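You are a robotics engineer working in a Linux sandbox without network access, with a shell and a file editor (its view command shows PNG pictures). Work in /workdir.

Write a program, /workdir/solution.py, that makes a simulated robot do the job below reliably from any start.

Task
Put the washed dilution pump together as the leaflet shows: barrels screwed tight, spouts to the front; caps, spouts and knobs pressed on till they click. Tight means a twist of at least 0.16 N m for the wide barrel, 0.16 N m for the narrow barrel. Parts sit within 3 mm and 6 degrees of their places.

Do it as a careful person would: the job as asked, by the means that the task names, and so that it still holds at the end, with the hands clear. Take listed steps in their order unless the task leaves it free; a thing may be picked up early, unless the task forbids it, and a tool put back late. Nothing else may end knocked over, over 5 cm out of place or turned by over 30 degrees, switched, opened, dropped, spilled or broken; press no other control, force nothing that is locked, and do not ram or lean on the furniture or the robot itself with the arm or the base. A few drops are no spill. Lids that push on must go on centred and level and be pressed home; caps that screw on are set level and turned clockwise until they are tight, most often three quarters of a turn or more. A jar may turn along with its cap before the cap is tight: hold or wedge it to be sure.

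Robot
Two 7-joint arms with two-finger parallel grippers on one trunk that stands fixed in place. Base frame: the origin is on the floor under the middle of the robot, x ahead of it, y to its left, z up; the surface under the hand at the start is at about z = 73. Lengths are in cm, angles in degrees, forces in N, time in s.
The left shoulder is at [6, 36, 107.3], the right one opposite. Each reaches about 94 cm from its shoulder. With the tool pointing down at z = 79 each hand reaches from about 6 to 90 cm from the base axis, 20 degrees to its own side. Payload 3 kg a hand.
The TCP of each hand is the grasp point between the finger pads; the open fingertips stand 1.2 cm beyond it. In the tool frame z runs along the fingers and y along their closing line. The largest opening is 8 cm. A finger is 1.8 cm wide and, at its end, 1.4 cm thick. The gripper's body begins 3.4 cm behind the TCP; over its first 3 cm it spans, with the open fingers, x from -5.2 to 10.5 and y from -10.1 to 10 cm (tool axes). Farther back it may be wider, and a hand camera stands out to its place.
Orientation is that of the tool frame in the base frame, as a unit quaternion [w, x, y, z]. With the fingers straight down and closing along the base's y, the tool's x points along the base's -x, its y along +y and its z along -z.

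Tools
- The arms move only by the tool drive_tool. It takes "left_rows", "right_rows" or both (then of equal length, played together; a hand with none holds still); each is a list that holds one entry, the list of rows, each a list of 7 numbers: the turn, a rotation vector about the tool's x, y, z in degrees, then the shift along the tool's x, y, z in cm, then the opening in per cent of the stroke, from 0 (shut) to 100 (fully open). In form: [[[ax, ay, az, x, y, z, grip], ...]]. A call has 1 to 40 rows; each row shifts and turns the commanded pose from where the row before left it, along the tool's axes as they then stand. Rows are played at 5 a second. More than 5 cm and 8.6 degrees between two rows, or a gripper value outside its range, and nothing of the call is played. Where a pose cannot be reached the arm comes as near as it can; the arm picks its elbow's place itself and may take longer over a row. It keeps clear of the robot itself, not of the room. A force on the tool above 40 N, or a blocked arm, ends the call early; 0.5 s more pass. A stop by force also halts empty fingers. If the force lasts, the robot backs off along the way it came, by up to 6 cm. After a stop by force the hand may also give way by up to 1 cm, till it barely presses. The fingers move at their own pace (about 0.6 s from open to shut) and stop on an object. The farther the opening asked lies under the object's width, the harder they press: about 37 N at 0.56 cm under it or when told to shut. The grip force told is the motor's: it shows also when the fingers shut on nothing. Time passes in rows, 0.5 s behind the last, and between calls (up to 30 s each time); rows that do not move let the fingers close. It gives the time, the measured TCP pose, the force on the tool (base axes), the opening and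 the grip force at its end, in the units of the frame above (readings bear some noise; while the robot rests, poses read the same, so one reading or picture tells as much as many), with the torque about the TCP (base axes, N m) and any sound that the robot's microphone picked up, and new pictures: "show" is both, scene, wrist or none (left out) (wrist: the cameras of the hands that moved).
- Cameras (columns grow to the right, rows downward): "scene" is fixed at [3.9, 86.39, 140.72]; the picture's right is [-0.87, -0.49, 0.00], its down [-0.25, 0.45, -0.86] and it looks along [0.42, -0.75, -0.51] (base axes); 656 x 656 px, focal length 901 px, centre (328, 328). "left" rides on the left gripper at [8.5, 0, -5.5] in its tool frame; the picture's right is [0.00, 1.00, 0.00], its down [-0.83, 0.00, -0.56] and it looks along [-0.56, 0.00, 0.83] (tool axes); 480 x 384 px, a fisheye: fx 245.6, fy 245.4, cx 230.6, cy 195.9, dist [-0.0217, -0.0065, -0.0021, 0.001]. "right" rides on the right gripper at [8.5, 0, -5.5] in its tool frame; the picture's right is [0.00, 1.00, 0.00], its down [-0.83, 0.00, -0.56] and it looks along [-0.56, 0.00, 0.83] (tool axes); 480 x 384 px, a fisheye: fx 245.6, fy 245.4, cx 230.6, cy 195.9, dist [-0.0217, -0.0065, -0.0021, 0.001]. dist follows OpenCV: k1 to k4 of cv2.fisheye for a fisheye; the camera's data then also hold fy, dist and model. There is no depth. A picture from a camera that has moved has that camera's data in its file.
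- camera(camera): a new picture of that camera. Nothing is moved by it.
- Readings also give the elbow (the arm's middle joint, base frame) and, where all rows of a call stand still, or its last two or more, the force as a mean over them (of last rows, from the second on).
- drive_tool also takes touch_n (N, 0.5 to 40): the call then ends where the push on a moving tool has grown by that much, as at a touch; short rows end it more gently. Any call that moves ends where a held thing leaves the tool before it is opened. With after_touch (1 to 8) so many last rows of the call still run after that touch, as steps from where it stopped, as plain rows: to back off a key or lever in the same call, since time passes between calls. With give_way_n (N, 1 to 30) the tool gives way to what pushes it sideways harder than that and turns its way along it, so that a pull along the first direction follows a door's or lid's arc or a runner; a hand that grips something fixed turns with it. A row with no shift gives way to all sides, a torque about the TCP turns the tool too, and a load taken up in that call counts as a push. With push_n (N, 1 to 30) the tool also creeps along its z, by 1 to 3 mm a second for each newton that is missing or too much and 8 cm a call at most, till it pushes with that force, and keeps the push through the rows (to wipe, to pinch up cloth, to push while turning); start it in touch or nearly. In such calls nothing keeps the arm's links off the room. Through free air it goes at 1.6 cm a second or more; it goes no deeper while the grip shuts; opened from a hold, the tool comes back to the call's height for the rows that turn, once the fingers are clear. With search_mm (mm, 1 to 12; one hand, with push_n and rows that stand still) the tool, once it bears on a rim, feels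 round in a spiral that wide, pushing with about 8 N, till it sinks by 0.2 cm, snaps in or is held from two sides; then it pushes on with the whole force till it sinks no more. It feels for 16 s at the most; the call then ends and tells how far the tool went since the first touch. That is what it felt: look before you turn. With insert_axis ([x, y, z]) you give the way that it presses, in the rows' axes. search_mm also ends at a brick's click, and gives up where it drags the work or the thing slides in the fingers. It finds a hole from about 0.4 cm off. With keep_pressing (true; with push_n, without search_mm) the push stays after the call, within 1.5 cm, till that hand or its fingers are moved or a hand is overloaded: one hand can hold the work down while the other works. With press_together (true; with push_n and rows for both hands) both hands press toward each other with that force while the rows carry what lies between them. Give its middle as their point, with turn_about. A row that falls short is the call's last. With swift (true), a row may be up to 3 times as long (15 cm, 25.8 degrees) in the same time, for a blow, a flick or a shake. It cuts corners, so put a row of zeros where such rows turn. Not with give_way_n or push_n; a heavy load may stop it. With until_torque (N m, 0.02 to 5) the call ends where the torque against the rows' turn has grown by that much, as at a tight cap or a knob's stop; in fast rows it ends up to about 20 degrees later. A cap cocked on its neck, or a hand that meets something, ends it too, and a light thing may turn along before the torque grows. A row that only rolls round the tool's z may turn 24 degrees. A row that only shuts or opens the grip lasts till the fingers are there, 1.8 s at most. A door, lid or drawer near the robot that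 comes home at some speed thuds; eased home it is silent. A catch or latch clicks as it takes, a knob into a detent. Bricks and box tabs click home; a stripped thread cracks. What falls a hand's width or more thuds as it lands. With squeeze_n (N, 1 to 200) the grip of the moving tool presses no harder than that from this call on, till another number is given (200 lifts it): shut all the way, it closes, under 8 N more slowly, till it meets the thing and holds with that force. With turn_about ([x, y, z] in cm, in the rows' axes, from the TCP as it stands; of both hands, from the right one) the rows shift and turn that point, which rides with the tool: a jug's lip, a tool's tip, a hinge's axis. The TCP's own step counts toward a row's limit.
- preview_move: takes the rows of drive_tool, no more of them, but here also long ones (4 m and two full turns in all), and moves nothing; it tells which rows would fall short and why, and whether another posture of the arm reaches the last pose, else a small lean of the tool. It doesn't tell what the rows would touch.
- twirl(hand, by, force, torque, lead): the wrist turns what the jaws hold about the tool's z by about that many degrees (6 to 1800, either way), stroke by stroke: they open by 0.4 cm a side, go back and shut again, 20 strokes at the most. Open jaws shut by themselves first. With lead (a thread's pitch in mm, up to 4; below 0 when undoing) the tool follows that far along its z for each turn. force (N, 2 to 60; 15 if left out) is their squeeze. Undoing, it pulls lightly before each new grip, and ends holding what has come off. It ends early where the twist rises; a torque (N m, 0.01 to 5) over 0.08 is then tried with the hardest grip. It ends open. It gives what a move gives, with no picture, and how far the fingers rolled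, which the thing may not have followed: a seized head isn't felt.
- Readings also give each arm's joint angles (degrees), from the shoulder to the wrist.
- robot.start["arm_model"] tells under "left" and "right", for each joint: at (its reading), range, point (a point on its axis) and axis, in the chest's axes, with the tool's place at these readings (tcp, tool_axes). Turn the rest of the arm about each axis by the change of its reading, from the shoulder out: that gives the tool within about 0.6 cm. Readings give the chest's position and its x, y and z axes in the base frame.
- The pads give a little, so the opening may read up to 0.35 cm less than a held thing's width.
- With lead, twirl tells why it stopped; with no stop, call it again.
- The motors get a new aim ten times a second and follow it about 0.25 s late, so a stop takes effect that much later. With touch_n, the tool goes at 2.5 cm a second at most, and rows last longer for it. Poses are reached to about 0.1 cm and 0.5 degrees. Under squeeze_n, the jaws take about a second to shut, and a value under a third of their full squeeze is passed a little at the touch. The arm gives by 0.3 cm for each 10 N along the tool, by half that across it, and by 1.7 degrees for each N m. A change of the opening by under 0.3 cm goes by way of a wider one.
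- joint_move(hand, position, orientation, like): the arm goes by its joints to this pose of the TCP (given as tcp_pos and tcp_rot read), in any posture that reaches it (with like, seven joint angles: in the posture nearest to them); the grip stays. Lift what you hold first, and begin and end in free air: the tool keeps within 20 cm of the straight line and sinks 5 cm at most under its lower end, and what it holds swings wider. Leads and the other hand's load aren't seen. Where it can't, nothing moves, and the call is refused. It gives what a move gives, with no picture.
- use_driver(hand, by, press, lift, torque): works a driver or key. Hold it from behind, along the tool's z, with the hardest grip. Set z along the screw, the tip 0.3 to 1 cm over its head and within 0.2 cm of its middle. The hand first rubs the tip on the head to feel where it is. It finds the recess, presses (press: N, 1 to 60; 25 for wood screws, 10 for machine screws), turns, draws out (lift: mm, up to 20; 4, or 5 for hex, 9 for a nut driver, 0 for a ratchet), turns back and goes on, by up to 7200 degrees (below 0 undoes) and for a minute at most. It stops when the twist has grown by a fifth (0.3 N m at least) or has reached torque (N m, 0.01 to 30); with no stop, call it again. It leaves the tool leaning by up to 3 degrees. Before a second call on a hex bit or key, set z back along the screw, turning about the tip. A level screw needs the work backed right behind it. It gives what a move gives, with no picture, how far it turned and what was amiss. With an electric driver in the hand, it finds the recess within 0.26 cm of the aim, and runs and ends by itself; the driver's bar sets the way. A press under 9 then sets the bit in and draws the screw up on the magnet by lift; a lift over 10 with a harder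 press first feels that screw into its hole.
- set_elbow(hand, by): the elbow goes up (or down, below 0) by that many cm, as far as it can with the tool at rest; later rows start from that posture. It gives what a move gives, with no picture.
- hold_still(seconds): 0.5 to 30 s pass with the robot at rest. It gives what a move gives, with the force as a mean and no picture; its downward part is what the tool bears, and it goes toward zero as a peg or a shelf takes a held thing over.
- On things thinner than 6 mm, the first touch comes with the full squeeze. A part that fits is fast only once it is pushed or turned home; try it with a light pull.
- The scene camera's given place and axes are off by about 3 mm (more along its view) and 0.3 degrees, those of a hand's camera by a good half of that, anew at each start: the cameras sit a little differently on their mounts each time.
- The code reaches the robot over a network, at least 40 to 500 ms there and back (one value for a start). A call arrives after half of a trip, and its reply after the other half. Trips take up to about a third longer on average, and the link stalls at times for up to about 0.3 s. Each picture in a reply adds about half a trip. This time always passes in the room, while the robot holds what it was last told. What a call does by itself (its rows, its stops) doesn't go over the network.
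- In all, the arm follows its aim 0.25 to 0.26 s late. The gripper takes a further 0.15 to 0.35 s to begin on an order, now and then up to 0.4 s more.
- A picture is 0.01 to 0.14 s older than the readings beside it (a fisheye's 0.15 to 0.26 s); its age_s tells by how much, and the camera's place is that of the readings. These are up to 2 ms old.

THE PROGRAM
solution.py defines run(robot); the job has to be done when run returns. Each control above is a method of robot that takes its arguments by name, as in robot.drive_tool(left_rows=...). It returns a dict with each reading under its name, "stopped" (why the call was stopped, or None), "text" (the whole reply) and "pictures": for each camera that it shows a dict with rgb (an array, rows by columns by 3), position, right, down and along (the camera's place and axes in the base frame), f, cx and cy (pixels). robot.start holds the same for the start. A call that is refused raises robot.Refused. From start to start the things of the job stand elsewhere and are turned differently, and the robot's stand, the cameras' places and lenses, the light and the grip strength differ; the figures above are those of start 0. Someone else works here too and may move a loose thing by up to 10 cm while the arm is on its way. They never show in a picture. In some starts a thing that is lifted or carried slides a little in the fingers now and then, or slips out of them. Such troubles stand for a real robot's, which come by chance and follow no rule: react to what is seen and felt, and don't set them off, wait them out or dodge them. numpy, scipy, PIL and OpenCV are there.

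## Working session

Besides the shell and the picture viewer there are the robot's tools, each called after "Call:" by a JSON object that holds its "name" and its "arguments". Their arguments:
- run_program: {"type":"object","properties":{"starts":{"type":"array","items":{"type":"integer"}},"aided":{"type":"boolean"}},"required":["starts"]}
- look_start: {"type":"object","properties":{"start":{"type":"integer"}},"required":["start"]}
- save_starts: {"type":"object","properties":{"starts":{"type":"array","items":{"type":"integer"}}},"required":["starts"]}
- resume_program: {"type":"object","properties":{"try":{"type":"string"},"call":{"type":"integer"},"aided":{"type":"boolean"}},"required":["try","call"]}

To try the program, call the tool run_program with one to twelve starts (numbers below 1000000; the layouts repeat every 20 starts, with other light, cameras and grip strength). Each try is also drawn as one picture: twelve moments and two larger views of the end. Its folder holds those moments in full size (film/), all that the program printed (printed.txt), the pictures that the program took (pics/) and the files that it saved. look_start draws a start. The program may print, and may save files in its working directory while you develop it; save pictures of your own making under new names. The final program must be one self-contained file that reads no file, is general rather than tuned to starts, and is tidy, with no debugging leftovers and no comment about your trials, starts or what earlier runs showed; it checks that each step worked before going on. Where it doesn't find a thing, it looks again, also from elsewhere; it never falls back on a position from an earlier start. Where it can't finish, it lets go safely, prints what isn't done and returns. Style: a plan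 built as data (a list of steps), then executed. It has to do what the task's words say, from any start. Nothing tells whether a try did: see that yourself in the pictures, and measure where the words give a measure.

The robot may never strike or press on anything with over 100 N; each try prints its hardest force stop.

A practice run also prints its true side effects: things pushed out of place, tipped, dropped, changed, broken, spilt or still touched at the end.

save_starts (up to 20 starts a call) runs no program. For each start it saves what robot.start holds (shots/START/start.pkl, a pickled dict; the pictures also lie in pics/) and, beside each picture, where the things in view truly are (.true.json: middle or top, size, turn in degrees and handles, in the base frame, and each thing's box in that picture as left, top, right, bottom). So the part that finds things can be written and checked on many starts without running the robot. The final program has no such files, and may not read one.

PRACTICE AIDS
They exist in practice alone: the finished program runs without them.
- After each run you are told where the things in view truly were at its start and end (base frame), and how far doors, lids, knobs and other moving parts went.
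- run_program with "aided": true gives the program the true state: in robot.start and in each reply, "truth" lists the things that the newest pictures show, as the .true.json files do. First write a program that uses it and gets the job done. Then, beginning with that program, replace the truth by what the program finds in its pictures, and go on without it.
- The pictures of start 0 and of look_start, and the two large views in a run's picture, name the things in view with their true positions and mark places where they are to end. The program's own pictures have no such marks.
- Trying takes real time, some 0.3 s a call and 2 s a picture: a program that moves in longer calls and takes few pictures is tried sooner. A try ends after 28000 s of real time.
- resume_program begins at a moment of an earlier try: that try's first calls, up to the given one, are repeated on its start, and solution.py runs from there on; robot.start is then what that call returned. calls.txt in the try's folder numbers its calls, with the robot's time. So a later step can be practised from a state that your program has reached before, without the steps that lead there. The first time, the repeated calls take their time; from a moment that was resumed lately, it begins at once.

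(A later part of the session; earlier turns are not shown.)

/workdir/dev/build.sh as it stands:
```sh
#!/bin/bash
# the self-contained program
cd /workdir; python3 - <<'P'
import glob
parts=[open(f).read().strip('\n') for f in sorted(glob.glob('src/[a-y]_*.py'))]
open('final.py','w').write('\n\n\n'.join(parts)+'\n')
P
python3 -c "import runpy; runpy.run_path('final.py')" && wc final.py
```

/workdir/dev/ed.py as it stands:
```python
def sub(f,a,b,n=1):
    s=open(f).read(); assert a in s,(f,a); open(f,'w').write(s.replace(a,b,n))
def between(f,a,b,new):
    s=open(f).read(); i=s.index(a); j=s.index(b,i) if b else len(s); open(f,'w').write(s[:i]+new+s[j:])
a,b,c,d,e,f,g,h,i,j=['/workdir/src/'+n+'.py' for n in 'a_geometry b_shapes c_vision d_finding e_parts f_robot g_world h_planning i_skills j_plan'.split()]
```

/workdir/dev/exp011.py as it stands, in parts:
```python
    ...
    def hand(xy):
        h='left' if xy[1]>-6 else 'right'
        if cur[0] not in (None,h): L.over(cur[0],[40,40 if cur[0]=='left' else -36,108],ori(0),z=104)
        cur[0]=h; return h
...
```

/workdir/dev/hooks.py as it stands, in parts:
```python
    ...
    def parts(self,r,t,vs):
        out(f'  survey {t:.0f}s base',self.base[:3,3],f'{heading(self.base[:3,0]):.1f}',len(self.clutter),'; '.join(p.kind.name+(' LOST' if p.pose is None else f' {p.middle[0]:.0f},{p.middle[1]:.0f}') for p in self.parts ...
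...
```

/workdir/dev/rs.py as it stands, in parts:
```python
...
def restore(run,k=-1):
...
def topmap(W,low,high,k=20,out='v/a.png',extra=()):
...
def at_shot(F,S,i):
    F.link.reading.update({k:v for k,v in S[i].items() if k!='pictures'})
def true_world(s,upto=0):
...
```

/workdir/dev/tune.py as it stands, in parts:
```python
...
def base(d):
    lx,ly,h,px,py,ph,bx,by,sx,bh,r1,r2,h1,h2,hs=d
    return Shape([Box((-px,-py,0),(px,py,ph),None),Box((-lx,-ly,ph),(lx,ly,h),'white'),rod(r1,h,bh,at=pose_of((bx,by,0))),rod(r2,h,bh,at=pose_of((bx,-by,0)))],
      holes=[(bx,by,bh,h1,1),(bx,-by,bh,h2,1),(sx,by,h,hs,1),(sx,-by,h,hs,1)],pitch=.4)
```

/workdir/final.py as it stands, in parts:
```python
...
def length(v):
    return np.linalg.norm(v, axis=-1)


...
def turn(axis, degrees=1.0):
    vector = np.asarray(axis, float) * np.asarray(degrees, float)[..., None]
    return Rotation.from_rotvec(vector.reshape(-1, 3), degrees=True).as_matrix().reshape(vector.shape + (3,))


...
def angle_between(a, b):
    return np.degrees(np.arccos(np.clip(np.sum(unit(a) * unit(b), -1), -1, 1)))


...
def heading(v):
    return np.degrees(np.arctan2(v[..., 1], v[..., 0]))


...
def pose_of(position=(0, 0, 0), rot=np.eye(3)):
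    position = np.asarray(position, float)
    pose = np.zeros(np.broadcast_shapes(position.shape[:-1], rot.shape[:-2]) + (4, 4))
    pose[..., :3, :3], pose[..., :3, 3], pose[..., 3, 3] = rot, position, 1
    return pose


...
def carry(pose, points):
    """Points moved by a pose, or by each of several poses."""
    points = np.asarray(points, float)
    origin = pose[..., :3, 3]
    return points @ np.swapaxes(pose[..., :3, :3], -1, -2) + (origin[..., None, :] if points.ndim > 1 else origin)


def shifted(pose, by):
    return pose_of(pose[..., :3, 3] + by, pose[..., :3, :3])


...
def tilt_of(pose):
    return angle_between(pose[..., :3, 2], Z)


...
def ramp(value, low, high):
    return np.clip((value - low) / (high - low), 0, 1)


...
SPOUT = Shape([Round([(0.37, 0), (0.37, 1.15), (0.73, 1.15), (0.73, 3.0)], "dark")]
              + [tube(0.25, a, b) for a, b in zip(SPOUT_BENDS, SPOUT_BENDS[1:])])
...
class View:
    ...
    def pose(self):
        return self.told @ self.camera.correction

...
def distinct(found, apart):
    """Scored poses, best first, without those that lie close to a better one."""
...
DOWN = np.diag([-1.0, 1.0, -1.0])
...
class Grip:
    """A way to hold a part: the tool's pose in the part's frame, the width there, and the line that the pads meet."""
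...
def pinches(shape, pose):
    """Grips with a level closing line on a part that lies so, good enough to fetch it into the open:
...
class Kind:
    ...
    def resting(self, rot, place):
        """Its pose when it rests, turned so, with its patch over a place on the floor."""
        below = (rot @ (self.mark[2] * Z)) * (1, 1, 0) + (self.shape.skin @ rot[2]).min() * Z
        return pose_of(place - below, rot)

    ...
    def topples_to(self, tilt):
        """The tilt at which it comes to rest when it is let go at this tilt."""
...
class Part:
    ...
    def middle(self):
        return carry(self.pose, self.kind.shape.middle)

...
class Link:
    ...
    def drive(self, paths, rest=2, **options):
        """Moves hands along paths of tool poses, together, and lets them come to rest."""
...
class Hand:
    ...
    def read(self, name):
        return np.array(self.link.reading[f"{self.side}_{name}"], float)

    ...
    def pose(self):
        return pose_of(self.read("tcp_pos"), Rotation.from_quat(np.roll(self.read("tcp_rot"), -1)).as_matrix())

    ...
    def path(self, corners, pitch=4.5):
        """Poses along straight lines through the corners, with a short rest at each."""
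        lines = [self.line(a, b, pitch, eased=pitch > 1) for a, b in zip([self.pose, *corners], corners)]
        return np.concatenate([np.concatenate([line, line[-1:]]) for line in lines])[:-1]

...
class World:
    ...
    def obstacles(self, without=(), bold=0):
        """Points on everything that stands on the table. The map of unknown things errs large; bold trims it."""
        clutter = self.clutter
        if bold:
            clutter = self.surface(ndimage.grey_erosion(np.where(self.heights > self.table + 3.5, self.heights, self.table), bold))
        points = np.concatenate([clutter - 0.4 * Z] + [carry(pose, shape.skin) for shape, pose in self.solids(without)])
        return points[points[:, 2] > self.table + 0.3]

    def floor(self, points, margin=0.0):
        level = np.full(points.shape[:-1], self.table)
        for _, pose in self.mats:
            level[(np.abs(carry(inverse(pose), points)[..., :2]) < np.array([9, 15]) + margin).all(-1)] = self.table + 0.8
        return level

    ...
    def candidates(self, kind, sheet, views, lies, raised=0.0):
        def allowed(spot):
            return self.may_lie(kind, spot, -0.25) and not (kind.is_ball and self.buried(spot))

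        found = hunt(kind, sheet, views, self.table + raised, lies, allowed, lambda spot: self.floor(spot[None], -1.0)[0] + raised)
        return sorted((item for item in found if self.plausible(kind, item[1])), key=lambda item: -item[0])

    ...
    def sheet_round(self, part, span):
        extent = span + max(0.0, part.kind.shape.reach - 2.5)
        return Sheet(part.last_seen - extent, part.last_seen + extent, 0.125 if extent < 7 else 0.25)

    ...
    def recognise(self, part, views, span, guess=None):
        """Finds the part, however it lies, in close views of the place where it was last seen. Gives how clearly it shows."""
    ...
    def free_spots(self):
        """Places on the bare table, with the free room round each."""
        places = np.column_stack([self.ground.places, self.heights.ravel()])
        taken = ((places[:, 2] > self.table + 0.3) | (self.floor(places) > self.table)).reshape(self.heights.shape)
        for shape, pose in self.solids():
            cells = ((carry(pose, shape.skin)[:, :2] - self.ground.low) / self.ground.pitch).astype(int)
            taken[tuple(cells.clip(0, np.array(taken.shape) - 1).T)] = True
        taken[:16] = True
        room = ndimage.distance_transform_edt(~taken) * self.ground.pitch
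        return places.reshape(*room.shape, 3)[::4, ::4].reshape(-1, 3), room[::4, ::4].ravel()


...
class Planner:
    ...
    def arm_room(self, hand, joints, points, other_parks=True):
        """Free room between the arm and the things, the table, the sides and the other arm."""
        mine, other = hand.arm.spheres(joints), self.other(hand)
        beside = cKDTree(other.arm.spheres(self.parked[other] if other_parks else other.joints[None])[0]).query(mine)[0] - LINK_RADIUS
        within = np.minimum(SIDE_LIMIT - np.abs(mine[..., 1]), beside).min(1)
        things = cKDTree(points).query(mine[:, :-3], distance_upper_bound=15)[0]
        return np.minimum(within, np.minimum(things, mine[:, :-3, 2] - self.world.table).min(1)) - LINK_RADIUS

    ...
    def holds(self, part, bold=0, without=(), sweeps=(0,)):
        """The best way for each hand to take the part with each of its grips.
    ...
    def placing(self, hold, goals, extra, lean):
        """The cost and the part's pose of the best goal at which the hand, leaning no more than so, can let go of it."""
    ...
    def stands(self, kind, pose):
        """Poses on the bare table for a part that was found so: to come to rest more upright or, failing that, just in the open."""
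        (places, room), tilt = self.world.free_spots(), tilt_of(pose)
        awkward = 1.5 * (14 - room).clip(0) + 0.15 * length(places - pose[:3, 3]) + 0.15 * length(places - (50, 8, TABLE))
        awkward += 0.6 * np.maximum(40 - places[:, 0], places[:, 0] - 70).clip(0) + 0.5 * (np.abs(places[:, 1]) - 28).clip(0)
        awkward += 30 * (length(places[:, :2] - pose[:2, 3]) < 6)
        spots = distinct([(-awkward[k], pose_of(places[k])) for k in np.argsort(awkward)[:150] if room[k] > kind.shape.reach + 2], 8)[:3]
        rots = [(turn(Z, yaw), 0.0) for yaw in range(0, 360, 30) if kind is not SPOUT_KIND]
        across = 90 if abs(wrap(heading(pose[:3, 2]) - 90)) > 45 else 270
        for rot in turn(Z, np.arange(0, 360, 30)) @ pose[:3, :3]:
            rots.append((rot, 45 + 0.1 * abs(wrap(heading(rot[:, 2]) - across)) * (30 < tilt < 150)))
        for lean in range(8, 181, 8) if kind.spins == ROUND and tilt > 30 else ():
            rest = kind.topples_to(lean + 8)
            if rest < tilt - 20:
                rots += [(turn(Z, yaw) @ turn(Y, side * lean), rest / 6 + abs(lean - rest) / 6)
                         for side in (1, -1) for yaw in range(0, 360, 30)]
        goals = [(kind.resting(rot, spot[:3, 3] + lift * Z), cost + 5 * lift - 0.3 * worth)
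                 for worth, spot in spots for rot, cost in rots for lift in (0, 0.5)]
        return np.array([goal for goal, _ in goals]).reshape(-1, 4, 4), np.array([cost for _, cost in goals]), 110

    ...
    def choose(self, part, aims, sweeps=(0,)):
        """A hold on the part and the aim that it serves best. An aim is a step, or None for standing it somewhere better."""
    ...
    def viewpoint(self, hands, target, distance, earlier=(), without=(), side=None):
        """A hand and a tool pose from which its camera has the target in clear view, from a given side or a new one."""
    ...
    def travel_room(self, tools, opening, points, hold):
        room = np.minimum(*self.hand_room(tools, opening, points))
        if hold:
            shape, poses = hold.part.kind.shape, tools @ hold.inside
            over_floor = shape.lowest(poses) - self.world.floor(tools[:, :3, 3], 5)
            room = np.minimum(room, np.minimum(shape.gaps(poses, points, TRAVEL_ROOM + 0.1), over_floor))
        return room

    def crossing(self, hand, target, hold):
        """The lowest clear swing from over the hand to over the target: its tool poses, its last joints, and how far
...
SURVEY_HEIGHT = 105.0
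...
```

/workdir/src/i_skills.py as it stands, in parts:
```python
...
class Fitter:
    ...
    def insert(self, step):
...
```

View /workdir/v/a.png

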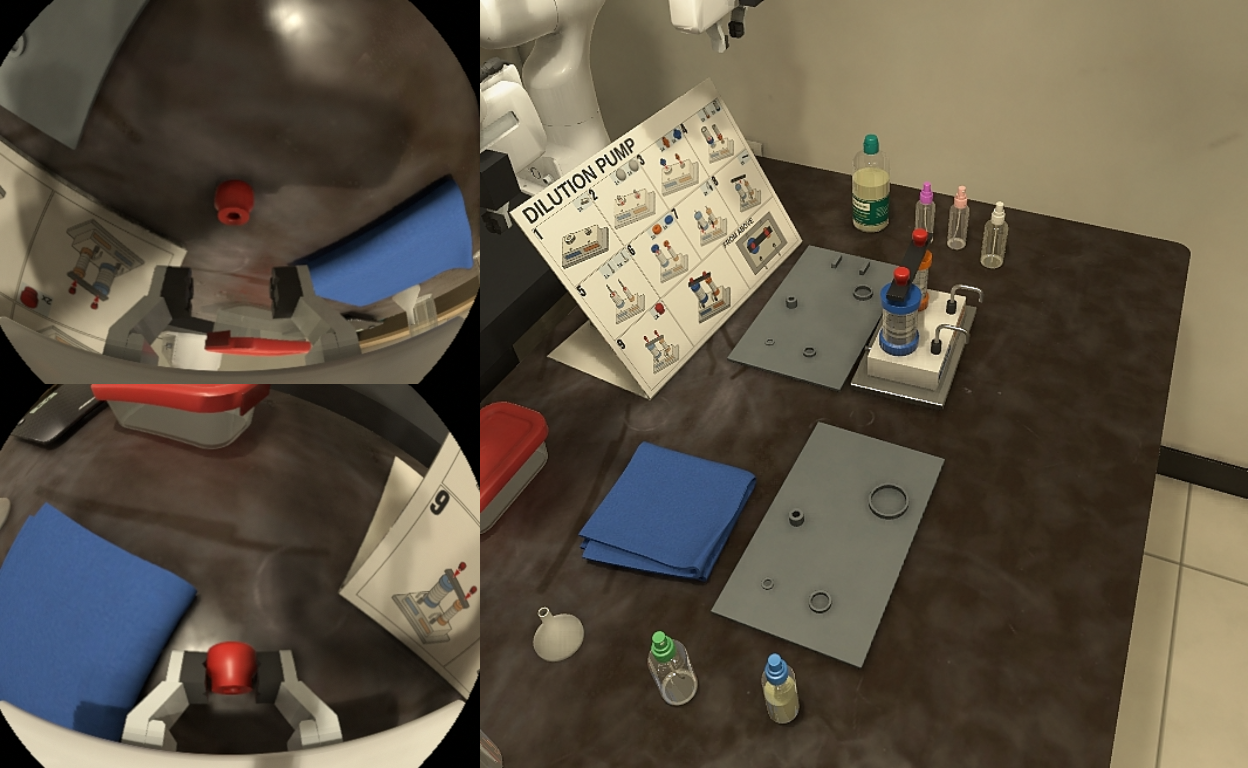

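```bash
cd /workdir; cp -r src /tmp/src_bak11; cat mc.py; cat > t2.py <<'E'
import sys; sys.path.insert(0,"/workdir/dev")
from rs import *
for run in ('034_start58','034_start78'):
    F,W,P,S,V,states,records=restore(run,11)
    print([ (p.kind.name,np.round(p.middle,1)) for p in W.parts if not p.fitted])
    places,room=W.free_spots()
    o=W.obstacles(); tall=cKDTree(o[o[:,2]>W.table+4.5,:2]).query(places[:,:2])[0]
    ok=(room>4.5)&(np.abs(places[:,1])<42)&(places[:,0]<92)&(places[:,0]>30)
    for w,sp in distinct([(room[k],pose_of(places[k])) for k in np.flatnonzero(ok)[np.argsort(-room[ok])]],6)[:14]:
        k=length(places-sp[:3,3]).argmin(); print(places[k][:2],room[k].round(1),tall[k].round(1))
print(SPOUT.reach,KNOB.reach)
topmap(W,(22,-55),(100,50),k=9)
E
dev/py t2.py
```

```text
from dev.rs import *
cv2.setNumThreads(1)
seed=int(sys.argv[1]); rng=np.random.default_rng(seed)
for k in map(int,sys.argv[3:]):
  step=PLAN[k]; kind=step.kind
  for n in range(int(sys.argv[2])):
    s=int(rng.choice([0,2,3,5,6,7,9,12,13,16])); F,W,P=true_world(s,k); p=W.parts[k]; start=p.middle; p.pose=None
    lies=[l for l in kind.lies if length(l)>30] or [90*X]; lie=lies[n%len(lies)]
    while True:
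        at=start+rng.uniform(0,.7)**2*(W.base[:3,3]-start)+rng.normal(0,3,3); at[2]=W.floor(at[None])[0]
        pose=kind.resting(turn(Z,rng.uniform(0,360))@turn(lie),at)
        if kind.shape.gaps(pose[None],W.obstacles(),2)[0]>.5 and W.over_floor(kind.shape,pose)>-.1: break
    W.put(p,pose); t=time.time(); log=[]
    for it in range(6):
        H,aim=P.choose(p,[*step.ways,None])
        if H is None:
            b=P.blocker(p); log.append('NONE '+str(b and b.kind.name))
            if b is None: break
            b.pose=None; continue
        if aim and aim.relayed:
            c,T,K=P.relay(H,P.takers(P.other(H.hand),p,step)); log.append(f'RELAY {H.cost:.0f}+{c:.0f} {H.hand.side} {T[:3,3]} tilts {180-tilt_of(T):.0f} {180-tilt_of(K.tool):.0f} pitch {180-tilt_of(H.inside):.0f} {180-tilt_of(K.inside):.0f}'); break
        c,g=P.placing(H,*(P.seats(aim) if aim else P.stands(kind,p.pose)))
        if aim is step: log.append(f'done {H.cost+c:.0f}'); break
        if aim: W.put(p,g); log.append(f'halt {H.cost+c:.0f}'); continue
        if kind.spins==ROUND:
            rest=kind.topples_to(tilt_of(g)); m=carry(g,kind.shape.middle); m[2]=W.table
            log.append(f'{tilt_of(g):.0f}>{rest}'); g=kind.resting(turn(Z,heading(g[:3,2]))@turn(Y,rest),m)
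        else: log.append('moved')
        W.put(p,g)
    print(kind.name,s,np.round(at[:2]),f'T{length(lie):.0f}',log,f'{time.time()-t:.0f}s',flush=True)
[('spout', array([ 74.9, -21.3,  77. ])), ('handle bar', array([62.5, 29.7, 75.2])), ('knob', array([68.2, -1.7, 74. ])), ('knob', array([ 62.2, -10. ,  74.4]))]
[ 52.25 -31.75] 8.0 9.8
[90.25 32.25] 7.8 7.9
[ 60.25 -31.75] 7.6 9.3
[ 48.25 -37.75] 7.2 7.1
[56.25 -3.75] 7.0 9.8
[ 44.25 -13.75] 6.5 6.3
[78.25 32.25] 6.0 7.0
[54.25 -9.75] 5.9 8.1
[ 64.25 -37.75] 5.6 6.8
[90.25 24.25] 5.2 6.7
[52.25 40.25] 5.2 5.3
[ 36.25 -13.75] 5.2 5.8
[90.25 16.25] 5.0 5.6
[62.25 -1.75] 5.0 14.6
[('spout', array([ 74.7, -21.3,  77.1])), ('handle bar', array([62.4, 29.7, 75.3])), ('knob', array([62.2, -9.8, 74.3])), ('knob', array([54.4, -9.7, 74.7]))]
[90.25 32.25] 7.8 7.9
[ 48.25 -37.75] 6.9 7.1
[ 40.25 -13.75] 6.5 6.3
[78.25 32.25] 6.0 7.0
[58.25 -3.75] 5.8 11.8
[ 64.25 -37.75] 5.8 6.5
[90.25 24.25] 5.5 6.8
[52.25 40.25] 5.4 5.4
[90.25  2.25] 5.1 7.7
[ 46.25 -15.75] 5.1 7.5
[64.25 -1.75] 5.0 13.0
[44.25 40.25] 5.0 4.8
[90.25 16.25] 5.0 5.7
[ 34.25 -11.75] 5.0 5.3
3.974817980694852 1.3378858139804428
```

View /workdir/v/a.png

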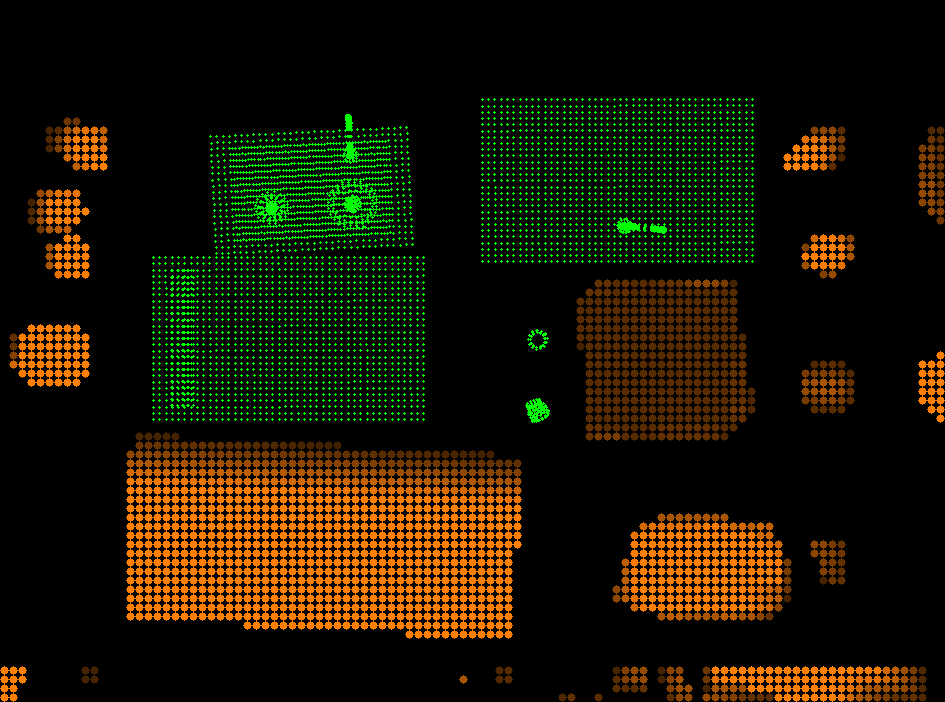

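```bash
cd /workdir; cat > /tmp/e1.py <<'E'
exec(open('/workdir/dev/ed.py').read())
sub(g,'''"""Places on the bare table, with the free room round each."""''','''"""Places on the bare table, with the free room round each, on the table and at the height of the hand's body."""''')
sub(g,'''        return places.reshape(*room.shape, 3)[::4, ::4].reshape(-1, 3), room[::4, ::4].ravel()''',
'''        spots, points = places.reshape(*room.shape, 3)[::4, ::4].reshape(-1, 3), self.obstacles()
        return spots, room[::4, ::4].ravel(), cKDTree(points[points[:, 2] > self.table + 4.5, :2]).query(spots[:, :2])[0]''')
sub(h,'''        (places, room), tilt = self.world.free_spots(), tilt_of(pose)
        awkward = 1.5 * (14 - room).clip(0) + 0.15 * length(places - pose[:3, 3]) + 0.15 * length(places - (50, 8, TABLE))
''','''        (places, room, elbow_room), tilt = self.world.free_spots(), tilt_of(pose)
        awkward = 1.2 * (kind.shape.reach + 8 - room).clip(0) + 1.5 * (13 - elbow_room).clip(0)
        awkward += 0.15 * length(places - pose[:3, 3]) + 0.15 * length(places - (50, 8, TABLE))
''')
sub(h,'''        spots = distinct([(-awkward[k], pose_of(places[k])) for k in np.argsort(awkward)[:150] if room[k] > kind.shape.reach + 2], 8)[:3]
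''','''        roomy = [k for k in np.argsort(awkward) if room[k] > kind.shape.reach + 1.2][:150]
        spots = distinct([(-awkward[k], pose_of(places[k])) for k in roomy], 7)[:3]
''')
E
python3 /tmp/e1.py; sed -i 's/places,room=W.free_spots()/places,room,_=W.free_spots()/' dev/hooks.py; cat > t2.py <<'E'
import sys; sys.path.insert(0,"/workdir/dev")
from rs import *
cv2.setNumThreads(1)
run=sys.argv[1]
F,W,P,S,V,states,records=restore(run,0); goal=W.base.copy(); at_shot(F,S,len(S)-2)
W.base=pose_of((81.8,15.2,W.table),turn(Z,179))
def stand(p,aims=[None]):
    t=time.time(); H,aim=P.choose(p,aims); kind=p.kind
    if H is None: print(kind.name,'NONE'); return True
    if aim: print(kind.name,'relay' if aim.relayed else 'halt' if aim.toll else 'direct',round(H.cost),f'{time.time()-t:.0f}s'); return True
    c,g=P.placing(H,*P.stands(kind,p.pose)); m=carry(g,kind.shape.middle); m[2]=W.table
    if kind.spins==ROUND:
        rest=kind.topples_to(tilt_of(g)); print(kind.name,np.round(m[:2]),f'{tilt_of(g):.0f}>{rest} c {c:.0f} {time.time()-t:.0f}s'); g=kind.resting(turn(Z,heading(g[:3,2]))@turn(Y,rest),m)
    else: print(kind.name,np.round(m[:2]),f'tilt {tilt_of(g):.0f} heading {heading(g[:3,0]):.0f}')
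    W.put(p,g)
for p,at in zip(W.parts[13:],((73.3,1.5),(73.6,5.1))):
    W.put(p,p.kind.resting(turn(Y,180),np.array([*at,W.table])))
for p in W.parts[13:]: stand(p)
W.base=goal
for step,p in list(zip(PLAN,W.parts))[:10]: p.pose,p.fitted=W.base@step.home,True
a,b=sorted(W.parts[10:12],key=lambda p:-p.middle[1]); a.pose,a.fitted=W.base@PLAN[10].home,True
stand(b,[*PLAN[11].ways,None]); g=b.pose.copy()
for side in (1,-1):
    R=g[:3,:3]@turn(Z,side*35)@turn(X,side*90); q=pose_of(g[:3,3],R); m=carry(q,SPOUT.middle); m[2]=W.table
    W.put(b,b.kind.resting(R,m)); print(' lies at',np.round(m[:2])); stand(b,[*PLAN[11].ways,None])
b.pose,b.fitted=W.base@PLAN[11].home,True; W.parts[12].pose=W.base@PLAN[12].home
for k in (13,14):
    for _ in range(5):
        if stand(W.parts[k],[*PLAN[k].ways,None]): break
    W.parts[k].pose=W.base@PLAN[k].home
E
dev/py t2.py 034_start58 > o1.txt 2>&1 & dev/py t2.py 034_start78 > o2.txt 2>&1; wait; cat o1.txt; echo; cat o2.txt
```

```text
knob [ 58. -11.] 112>90 c 34 2s
knob [ 57. -30.] 112>90 c 32 3s
spout [60. -6.] tilt 4 heading -92
 lies at [59. -7.]
spout [ 48. -31.] tilt 93 heading -117
 lies at [62. -7.]
spout relay 14 2s
knob [60. -4.] 24>0 c 15 3s
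knob direct 1 0s
knob [64. -2.] 90>90 c 50 1s
knob [58. -8.] 24>0 c 13 3s
knob direct 2 0s

knob [ 58. -11.] 112>90 c 34 2s
knob [66.  0.] 180>180 c 49 3s
spout [60. -6.] tilt 2 heading -96
 lies at [58. -7.]
spout relay 9 7s
 lies at [61. -7.]
spout relay 11 2s
knob [60. -4.] 24>0 c 15 3s
knob direct 3 0s
knob [ 55. -12.] 112>90 c 33 2s
knob [60. -4.] 90>90 c 52 1s
knob [ 60. -12.] 24>0 c 14 3s
knob direct 6 0s
```

```bash
cd /workdir; (timeout 200 dev/py mc.py 1 3 2 3 8 9 13 > o1.txt 2>&1 &  timeout 200 dev/py mc.py 2 3 4 5 6 10 12 > o2.txt 2>&1; wait); cut -c1-170 o1.txt o2.txt; dev/build.sh; awk 'length>140' final.py | wc -l; awk '{ if (length>m) m=length } END {print m}' final.py; python3 - <<'E'
import ast,re,collections
s=open('/workdir/final.py').read(); t=ast.parse(s)
words=collections.Counter(re.findall(r'[A-Za-z_]\w*',s))
for n in ast.walk(t):
    if isinstance(n,(ast.FunctionDef,ast.ClassDef)) and words[n.name]<2: print('unused',n.name)
    if isinstance(n,ast.Name) and isinstance(n.ctx,ast.Store) and words[n.id]<2: print('unused var',n.id,n.lineno)
    if isinstance(n,ast.alias) and words[(n.asname or n.name).split('.')[-1]]<2: print('unused import',n.name)
    if isinstance(n,ast.Attribute) and isinstance(n.ctx,ast.Store) and words[n.attr]<2: print('unused attr',n.attr)
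for f in ast.walk(t):
    if isinstance(f,ast.FunctionDef):
        names=[n for n in ast.walk(f) if isinstance(n,ast.Name)]
        loads={n.id for n in names if isinstance(n.ctx,ast.Load)}
        for n in names:
            if isinstance(n.ctx,ast.Store) and n.id not in loads and n.id!='_': print('local',f.name,n.id)
        for a in f.args.args:
            if a.arg not in loads and a.arg!='self': print('arg',f.name,a.arg)
E
grep -n -i -E "start [0-9]|trial|debug|practice|layout|run [0-9]|open\(|pickle|truth" final.py; head -30 final.py
```

```text
blue cage 6 [50.  1.] T58 ['done 12'] 1s
blue cage 7 [42.  8.] T128 ['72>58', 'done 9'] 7s
blue cage 13 [63. 28.] T180 ['128>128', '88>58', 'done 5'] 7s
orange cage 7 [ 70. -14.] T68 ['done 11'] 0s
orange cage 6 [ 75. -17.] T108 ['96>66', 'done 5'] 5s
orange cage 6 [ 72. -20.] T180 ['136>110', '72>66', 'done 6'] 10s
blue cap 5 [50. 24.] T90 ['40>0', 'done 8'] 16s
blue cap 0 [67.  9.] T180 ['RELAY 7+9 left [65.  6. 96.] tilts 90 70 pitch 165 45'] 6s
blue cap 6 [47. -3.] T90 ['done 10'] 0s
orange cap 0 [67. -2.] T90 ['56>0', 'done 9'] 2s
orange cap 6 [67. -8.] T180 ['RELAY 7+8 left [65.   -6.   90.02] tilts 90 49 pitch 165 45'] 5s
orange cap 9 [72. -9.] T90 ['RELAY 17+13 right [65.    6.   95.99] tilts 60 98 pitch 134 45'] 8s
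knob 7 [65. 19.] T83 ['done 6'] 0s
knob 5 [67. -3.] T140 ['96>90', '24>0', 'done 2'] 6s
knob 5 [70. -4.] T180 ['180>180', '180>180', '180>180', '180>180', '180>180', '180>180'] 15s
wide barrel 13 [65. 10.] T92 ['RELAY 7+1 left [41. -6. 90.] tilts 15 68 pitch 75 0'] 2s
wide barrel 3 [70. 10.] T180 ['RELAY 6+3 left [65.    6.   95.98] tilts 90 90 pitch 180 0'] 2s
wide barrel 16 [63. 20.] T92 ['done 10'] 0s
narrow barrel 16 [ 76. -15.] T92 ['RELAY 9+2 right [41.   -6.   90.02] tilts 75 30 pitch 105 0'] 2s
narrow barrel 7 [ 77. -20.] T180 ['RELAY 7+4 right [49.   -6.   89.98] tilts 90 77 pitch 165 0'] 2s
narrow barrel 3 [ 81. -11.] T92 ['RELAY 7+5 right [49.    6.   89.98] tilts 30 78 pitch 92 0'] 5s
wide plunger 2 [53. 18.] T102 ['RELAY 6+3 left [65.    6.   89.99] tilts 75 30 pitch 105 0'] 2s
wide plunger 9 [59. 30.] T102 ['RELAY 17+2 left [41.   -6.   95.99] tilts 15 77 pitch 90 0'] 10s
wide plunger 2 [47. 16.] T102 ['RELAY 6+3 left [65.    6.   89.99] tilts 75 30 pitch 105 0'] 2s
spout 12 [62. 15.] T90 ['RELAY 9+5 left [65.    6.   90.02] tilts 60 37 pitch 90 22'] 1s
spout 13 [63. 16.] T90 ['RELAY 12+5 right [65.  6. 90.] tilts 60 37 pitch 90 22'] 2s
spout 7 [60. 16.] T90 ['RELAY 9+5 left [49.    6.   89.98] tilts 60 37 pitch 90 22'] 1s
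handle bar 5 [ 69. -22.] T90 ['RELAY 9+1 right [49.    6.   89.99] tilts 15 77 pitch 90 0'] 2s
handle bar 16 [ 79. -27.] T90 ['RELAY 12+2 right [41.    6.   90.02] tilts 15 90 pitch 90 0'] 2s
handle bar 9 [ 66. -21.] T90 ['RELAY 8+2 right [41.    6.   89.99] tilts 15 90 pitch 90 0'] 2s
  2599  16331 137204 final.py
7
143
unused run
arg edges eye
arg skin pitch
853:            trials = poses[:, None] @ pose_of(pivots + size * random.normal(size=pivots.shape), rots) @ pose_of(-pivots)
854:            scores = worth(trials.reshape(-1, 4, 4)).reshape(len(poses), tries)
855:            poses = trials[np.arange(len(poses)), scores.argmax(1)]
937:    trials, found = [(whole, middle, yaw) for yaw in ROUND], []
941:        trials += [(skin, skin.mean(0) + at * axis, heading(axis) + side)
943:    for points, centre, yaw in trials:
import copy
import functools
import itertools
import re
from dataclasses import dataclass, field, replace

import cv2
import numpy as np
from scipy import ndimage
from scipy.spatial import ConvexHull, cKDTree
from scipy.spatial.transform import Rotation


# ----------------------------------------------------------------------------- poses (4 x 4, cm, degrees)

X, Y, Z = np.eye(3)


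def length(v):
    return np.linalg.norm(v, axis=-1)


def unit(v):
    v = np.asarray(v, float)
    return v / (length(v)[..., None] + 1e-12)


def turn(axis, degrees=1.0):
    vector = np.asarray(axis, float) * np.asarray(degrees, float)[..., None]
    return Rotation.from_rotvec(vector.reshape(-1, 3), degrees=True).as_matrix().reshape(vector.shape + (3,))
```

```bash
cd /workdir; cat > t3.py <<'E'
import sys; sys.path.insert(0,"/workdir/dev")
from rs import *
cv2.setNumThreads(1)
for s in map(int,sys.argv[1:]):
    F,W,P=true_world(s,13); p=W.parts[13]; kind=p.kind
    at=np.array([70,-4,0.]); at[2]=W.floor(at[None])[0]
    W.put(p,kind.resting(turn(Y,180),at)); log=[]
    for it in range(4):
        Hs=P.holds(p); H,aim=P.choose(p,[*PLAN[13].ways,None])
        if H is None or aim: log.append(bool(aim)); break
        G=P.stands(kind,p.pose); c,g=P.placing(H,*G)
        rest=kind.topples_to(tilt_of(g)); m=carry(g,kind.shape.middle); m[2]=W.table
        log.append(f'{np.round(m[:2])} {tilt_of(g):.0f}>{rest} c{H.cost:.0f}+{c:.0f} holds {[(h.hand.side[0],round(180-tilt_of(h.inside)),round(h.cost),round(min(99,P.placing(replace(h, inside=shifted(h.inside, -0.12 * Z)),*G)[0]))) for h in Hs[:6]] if it<2 and rest==180 else ""}')
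        W.put(p,kind.resting(turn(Z,heading(g[:3,2]))@turn(Y,rest),m))
    print(s,*log,sep='\n   ',flush=True)
E
dev/py t3.py 5 0 3 > o1.txt 2>&1 & dev/py t3.py 7 9 16 > o2.txt 2>&1; wait; cat o1.txt o2.txt; awk 'length>140 {print FILENAME": "FNR": "$0}' src/*.py; grep -n "FROM_BELOW =\|FROM_ABOVE =" src/*.py;  grep -n "def topples_to" -A16 src/e_parts.py
```

```text
5
   [72. 10.] 180>180 c7+47 holds [('r', 165, 7, 51), ('l', 165, 7, 50), ('r', 165, 7, 52), ('l', 165, 7, 51), ('r', 150, 7, 51), ('l', 150, 7, 50)]
   [38. 10.] 180>180 c7+48 holds [('l', 180, 6, 51), ('l', 165, 7, 50), ('l', 150, 8, 50), ('l', 165, 8, 51), ('r', 150, 14, 51), ('r', 165, 16, 52)]
   [38. 20.] 180>180 c7+47 holds 
   [38. 10.] 180>180 c7+47 holds 
0
   [72. 10.] 180>180 c7+48 holds [('r', 165, 7, 51), ('l', 165, 7, 50), ('r', 165, 7, 52), ('l', 165, 7, 51), ('r', 150, 7, 51), ('l', 150, 7, 50)]
   [70. 16.] 180>180 c6+48 holds [('l', 180, 6, 50), ('l', 165, 7, 50), ('l', 150, 8, 50), ('l', 165, 8, 51), ('r', 150, 14, 52), ('r', 165, 15, 53)]
   [70.  8.] 180>180 c7+48 holds 
   [38. 12.] 180>180 c7+48 holds 
3
   False
7
   [38.  1.] 112>90 c7+30 holds 
   [42. 10.] 90>90 c11+51 holds 
   [40. 29.] 90>90 c9+50 holds 
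   [40. 10.] 90>90 c9+51 holds 
9
   [70. 10.] 180>180 c7+48 holds [('r', 165, 7, 51), ('l', 165, 7, 50), ('r', 165, 7, 52), ('l', 165, 7, 51), ('r', 150, 7, 51), ('l', 150, 7, 50)]
   [38. 12.] 180>180 c7+48 holds [('l', 165, 7, 50), ('l', 180, 7, 51), ('l', 150, 8, 50), ('l', 165, 8, 51), ('r', 150, 12, 52), ('r', 165, 12, 52)]
   [35.  6.] 112>90 c8+31 holds 
   True
16
   False
src/e_parts.py: 52:                 found += [Grip(contact @ pose_of(rot=turn(Y, pitch)), np.ptp(local[:, 1]), contact[None, :3, 3], cost + abs(pitch) / 15, (0,))
src/g_world.py: 141:         return 0.3 * (-gap - 0.1).clip(0) + 0.06 * ramp(gap, 0.2, 0.5) + 0.05 * ramp(np.minimum(leaning, 80 - leaning), 5, 12) * kind.is_long
src/g_world.py: 152:                 likely = (shifted(poses[which], spot) for spot, which in zip(spots, resting) if which.any() and self.may_lie(kind, spot, 0.2))
src/g_world.py: 248:                 found += [(pose, ball) for _, pose in self.candidates(ball.kind, self.sheet_round(part, extent), views, [0 * Z], raised)[:4]]
src/h_planning.py: 309:         extra += np.abs(pitch - 5) / 8 if side is None else (angle_between(eyes - target, side) - angle_between(eyes - target, side).min()) / 2
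src/h_planning.py: 355:             spare = min((self.travel_room(way, opening, points, hold) / wanted).min() - 1, (arm_room.min() - min(1.0, arm_room[0] - 0.5)) / 3)
src/i_skills.py: 93:         self.link.drive({hand: hand.path([shifted(hand.pose, max(0.1, SURVEY_HEIGHT - hand.pose[2, 3]) * Z)]) for hand in self.hands}, rest=0)
src/e_parts.py:8:FROM_ABOVE = (0, 15, -15, 30, -30, 45, -45, 60, -60)
src/e_parts.py:9:FROM_BELOW = (75, -75, 90, -90, 105, -105, 120, -120, 135, -135, 150, -150, 165, -165, 180)
120:    def topples_to(self, tilt):
121-        """The tilt at which it comes to rest when it is let go at this tilt."""
122-        heights = -self.shape.lowest(pose_of(rot=turn(Y, np.arange(0, 181, 2))) @ pose_of(-self.shape.skin.mean(0)))
123-        index = round(min(tilt, 180) / 2)
124-        while True:
125-            first = max(index - 2, 0)
126-            lowest = first + heights[first:index + 3].argmin()
127-            if lowest == index:
128-                return 2 * index
129-            index = lowest
130-
131-    def proof(self, pose, views):
132-        """How well the pictures bear out that such a part is there."""
133-        score = match(self.shape, pose, views, 0.2 if self.shape is BAR else 0.6)
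134-        if self.is_ball:
135-            score += 0.7 * np.median([shine(view, self.shape, pose) for view in views]) - 0.55
136-        return score
```

```bash
cd /workdir; cat > /tmp/e1.py <<'E'
exec(open('/workdir/dev/ed.py').read())
sub(h,"1.2 * (kind.shape.reach + 8 - room).clip(0) + 1.5 * (13 - elbow_room).clip(0)","1.5 * ((14 - room).clip(0) + (13 - elbow_room).clip(0))")
sub(h,"kind.shape.reach + 1.2][:150]","kind.shape.reach + 1.2][:200]")
sub(h,"for k in roomy], 7)[:3]","for k in roomy], 7)[:4]")
E
python3 /tmp/e1.py; sed -i 's/at=np.array(\[70,-4,0.\])/at=np.array([70,4,0.])/; s/if it<2 and rest==180/if 0/' t3.py;  time (dev/py t3.py 5 0 3 2 6 > o1.txt 2>&1 & dev/py t3.py 7 9 16 13 12 > o2.txt 2>&1; wait); cat o1.txt o2.txt; dev/py t2.py 034_start58 > o1.txt 2>&1 & dev/py t2.py 034_start78 > o2.txt 2>&1; wait; cat o1.txt; echo; cat o2.txt
```

```text
5
   [ 38. -25.] 112>90 c9+33 holds 
   [38. 10.] 24>0 c9+19 holds 
   True
0
   [ 39. -26.] 112>90 c17+29 holds 
   True
3
   [42.  2.] 112>90 c11+29 holds 
   True
2
   [40. 13.] 112>90 c8+31 holds 
   True
6
   [38.  2.] 180>180 c6+50 holds 
   [34. -3.] 112>90 c8+33 holds 
   [36.  6.] 24>0 c7+17 holds 
   True
7
   [40.  6.] 112>90 c9+31 holds 
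   True
9
   [ 39. -26.] 112>90 c17+29 holds 
   True
16
   [42.  6.] 112>90 c10+29 holds 
   True
13
   [40. 22.] 112>90 c9+31 holds 
   [40.  9.] 90>90 c10+51 holds 
   [38. -2.] 90>90 c7+53 holds 
   [40. 11.] 90>90 c7+51 holds 
12
   [ 38. -26.] 112>90 c12+35 holds 
   [36.  6.] 24>0 c9+14 holds 
   True
knob [ 58. -11.] 112>90 c 37 3s
knob [ 57. -30.] 112>90 c 35 4s
spout [60. -6.] tilt 4 heading -92
 lies at [59. -7.]
spout [ 48. -31.] tilt 93 heading -117
 lies at [62. -7.]
spout relay 14 2s
knob [60. -4.] 24>0 c 17 4s
knob direct 1 0s
knob [64. -2.] 90>90 c 51 1s
knob [58. -8.] 24>0 c 15 3s
knob direct 2 0s

knob [ 58. -11.] 112>90 c 37 3s
knob [66.  0.] 180>180 c 52 3s
spout [60. -6.] tilt 2 heading -96
 lies at [58. -7.]
spout relay 9 7s
 lies at [61. -7.]
spout relay 11 2s
knob [ 52. -12.] 24>0 c 17 4s
knob direct 8 0s
knob [ 55. -12.] 112>90 c 36 3s
knob [60. -4.] 90>90 c 54 2s
knob [ 60. -12.] 24>0 c 17 3s
knob direct 6 0s
real	0m32.556s
user	1m1.102s
sys	0m1.734s
```

```bash
cd /workdir; cat > /tmp/e1.py <<'E'
exec(open('/workdir/dev/ed.py').read())
sub(e,'''                found += [Grip(contact @ pose_of(rot=turn(Y, pitch)), np.ptp(local[:, 1]), contact[None, :3, 3], cost + abs(pitch) / 15, (0,))
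                          for pitch in (0, 15, -15, 30, 45)]''','''                found += [Grip(contact @ pose_of(rot=turn(Y, pitch)), np.ptp(local[:, 1]), contact[None, :3, 3],
                               cost + abs(pitch) / 15, (0,)) for pitch in (0, 15, -15, 30, 45)]''')
sub(g,'''        return 0.3 * (-gap - 0.1).clip(0) + 0.06 * ramp(gap, 0.2, 0.5) + 0.05 * ramp(np.minimum(leaning, 80 - leaning), 5, 12) * kind.is_long''',
'''        propped = ramp(np.minimum(leaning, 80 - leaning), 5, 12) * kind.is_long
        return 0.3 * (-gap - 0.1).clip(0) + 0.06 * ramp(gap, 0.2, 0.5) + 0.05 * propped''')
sub(g,'''for spot, which in zip(spots, resting) if which.any() and''','''for spot, which in zip(spots, resting)
                          if which.any() and''')
sub(g,'''                found += [(pose, ball) for _, pose in self.candidates(ball.kind, self.sheet_round(part, extent), views, [0 * Z], raised)[:4]]''',
'''                likely = self.candidates(ball.kind, self.sheet_round(part, extent), views, [0 * Z], raised)
                found += [(pose, ball) for _, pose in likely[:4]]''')
sub(h,'''        extra += np.abs(pitch - 5) / 8 if side is None else (angle_between(eyes - target, side) - angle_between(eyes - target, side).min()) / 2
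''','''        if side is None:
            extra += np.abs(pitch - 5) / 8
        else:
            askance = angle_between(eyes - target, side)
            extra += (askance - askance.min()) / 2
''')
sub(h,'''            spare = min((self.travel_room(way, opening, points, hold) / wanted).min() - 1, (arm_room.min() - min(1.0, arm_room[0] - 0.5)) / 3)''',
'''            spare = min((self.travel_room(way, opening, points, hold) / wanted).min() - 1,
                        (arm_room.min() - min(1.0, arm_room[0] - 0.5)) / 3)''')
sub(i,'''        self.link.drive({hand: hand.path([shifted(hand.pose, max(0.1, SURVEY_HEIGHT - hand.pose[2, 3]) * Z)]) for hand in self.hands}, rest=0)''',
'''        ups = {hand: shifted(hand.pose, max(0.1, SURVEY_HEIGHT - hand.pose[2, 3]) * Z) for hand in self.hands}
        self.link.drive({hand: hand.path([up]) for hand, up in ups.items()}, rest=0)''')
E
python3 /tmp/e1.py; sed -i 's/\btrials\b/guesses/g' src/e_parts.py; grep -n "guesses" src/e_parts.py | cut -c1-80; grep -n "trials" src/*.py | cut -c1-60; sed -i 's/\btrials\b/nudged/g' src/d_finding.py;  dev/build.sh; cp final.py solution.py; cp final.py /tmp/final_035.py; awk 'length>140' final.py | wc -l; cat > t.py <<'E'
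import sys; sys.path.insert(0,"/workdir/dev")
from rs import *
F,W,P,S,V,states,records=restore('034_start78',0)
print(P.viewpoint(F.hands,W.parts[0].middle,19,side=Z)[1][:3,3],P.viewpoint(F.hands,W.parts[0].middle,19)[1][:3,3])
print(W.recognise(W.parts[0],V([(41,'left'),(42,'left')]),13))
p=min(W.parts[10:12],key=lambda p:p.middle[1]); print(W.recognise(p,V([(102,'right'),(103,'right')]),13))
print(len(pinches(SPOUT,pose_of((50,0,74),turn(X,90)))))
print(len(P.crossing(F.hands[0],pose_of((60,10,90),DOWN),None)))
E
dev/py t.py
```

```text
38:    guesses, found = [(whole, middle, yaw) for yaw in ROUND], []
42:        guesses += [(skin, skin.mean(0) + at * axis, heading(axis) + side)
44:    for points, centre, yaw in guesses:
src/d_finding.py:242:            trials = poses[:, None] @ p
src/d_finding.py:243:            scores = worth(trials.resha
src/d_finding.py:244:            poses = trials[np.arange(le
  2608  16344 137397 final.py
0
[69.38 -9.41 88.52] [62.61 -5.97 88.27]
0.9742061236971298
0.4101137989057723
170
3
```

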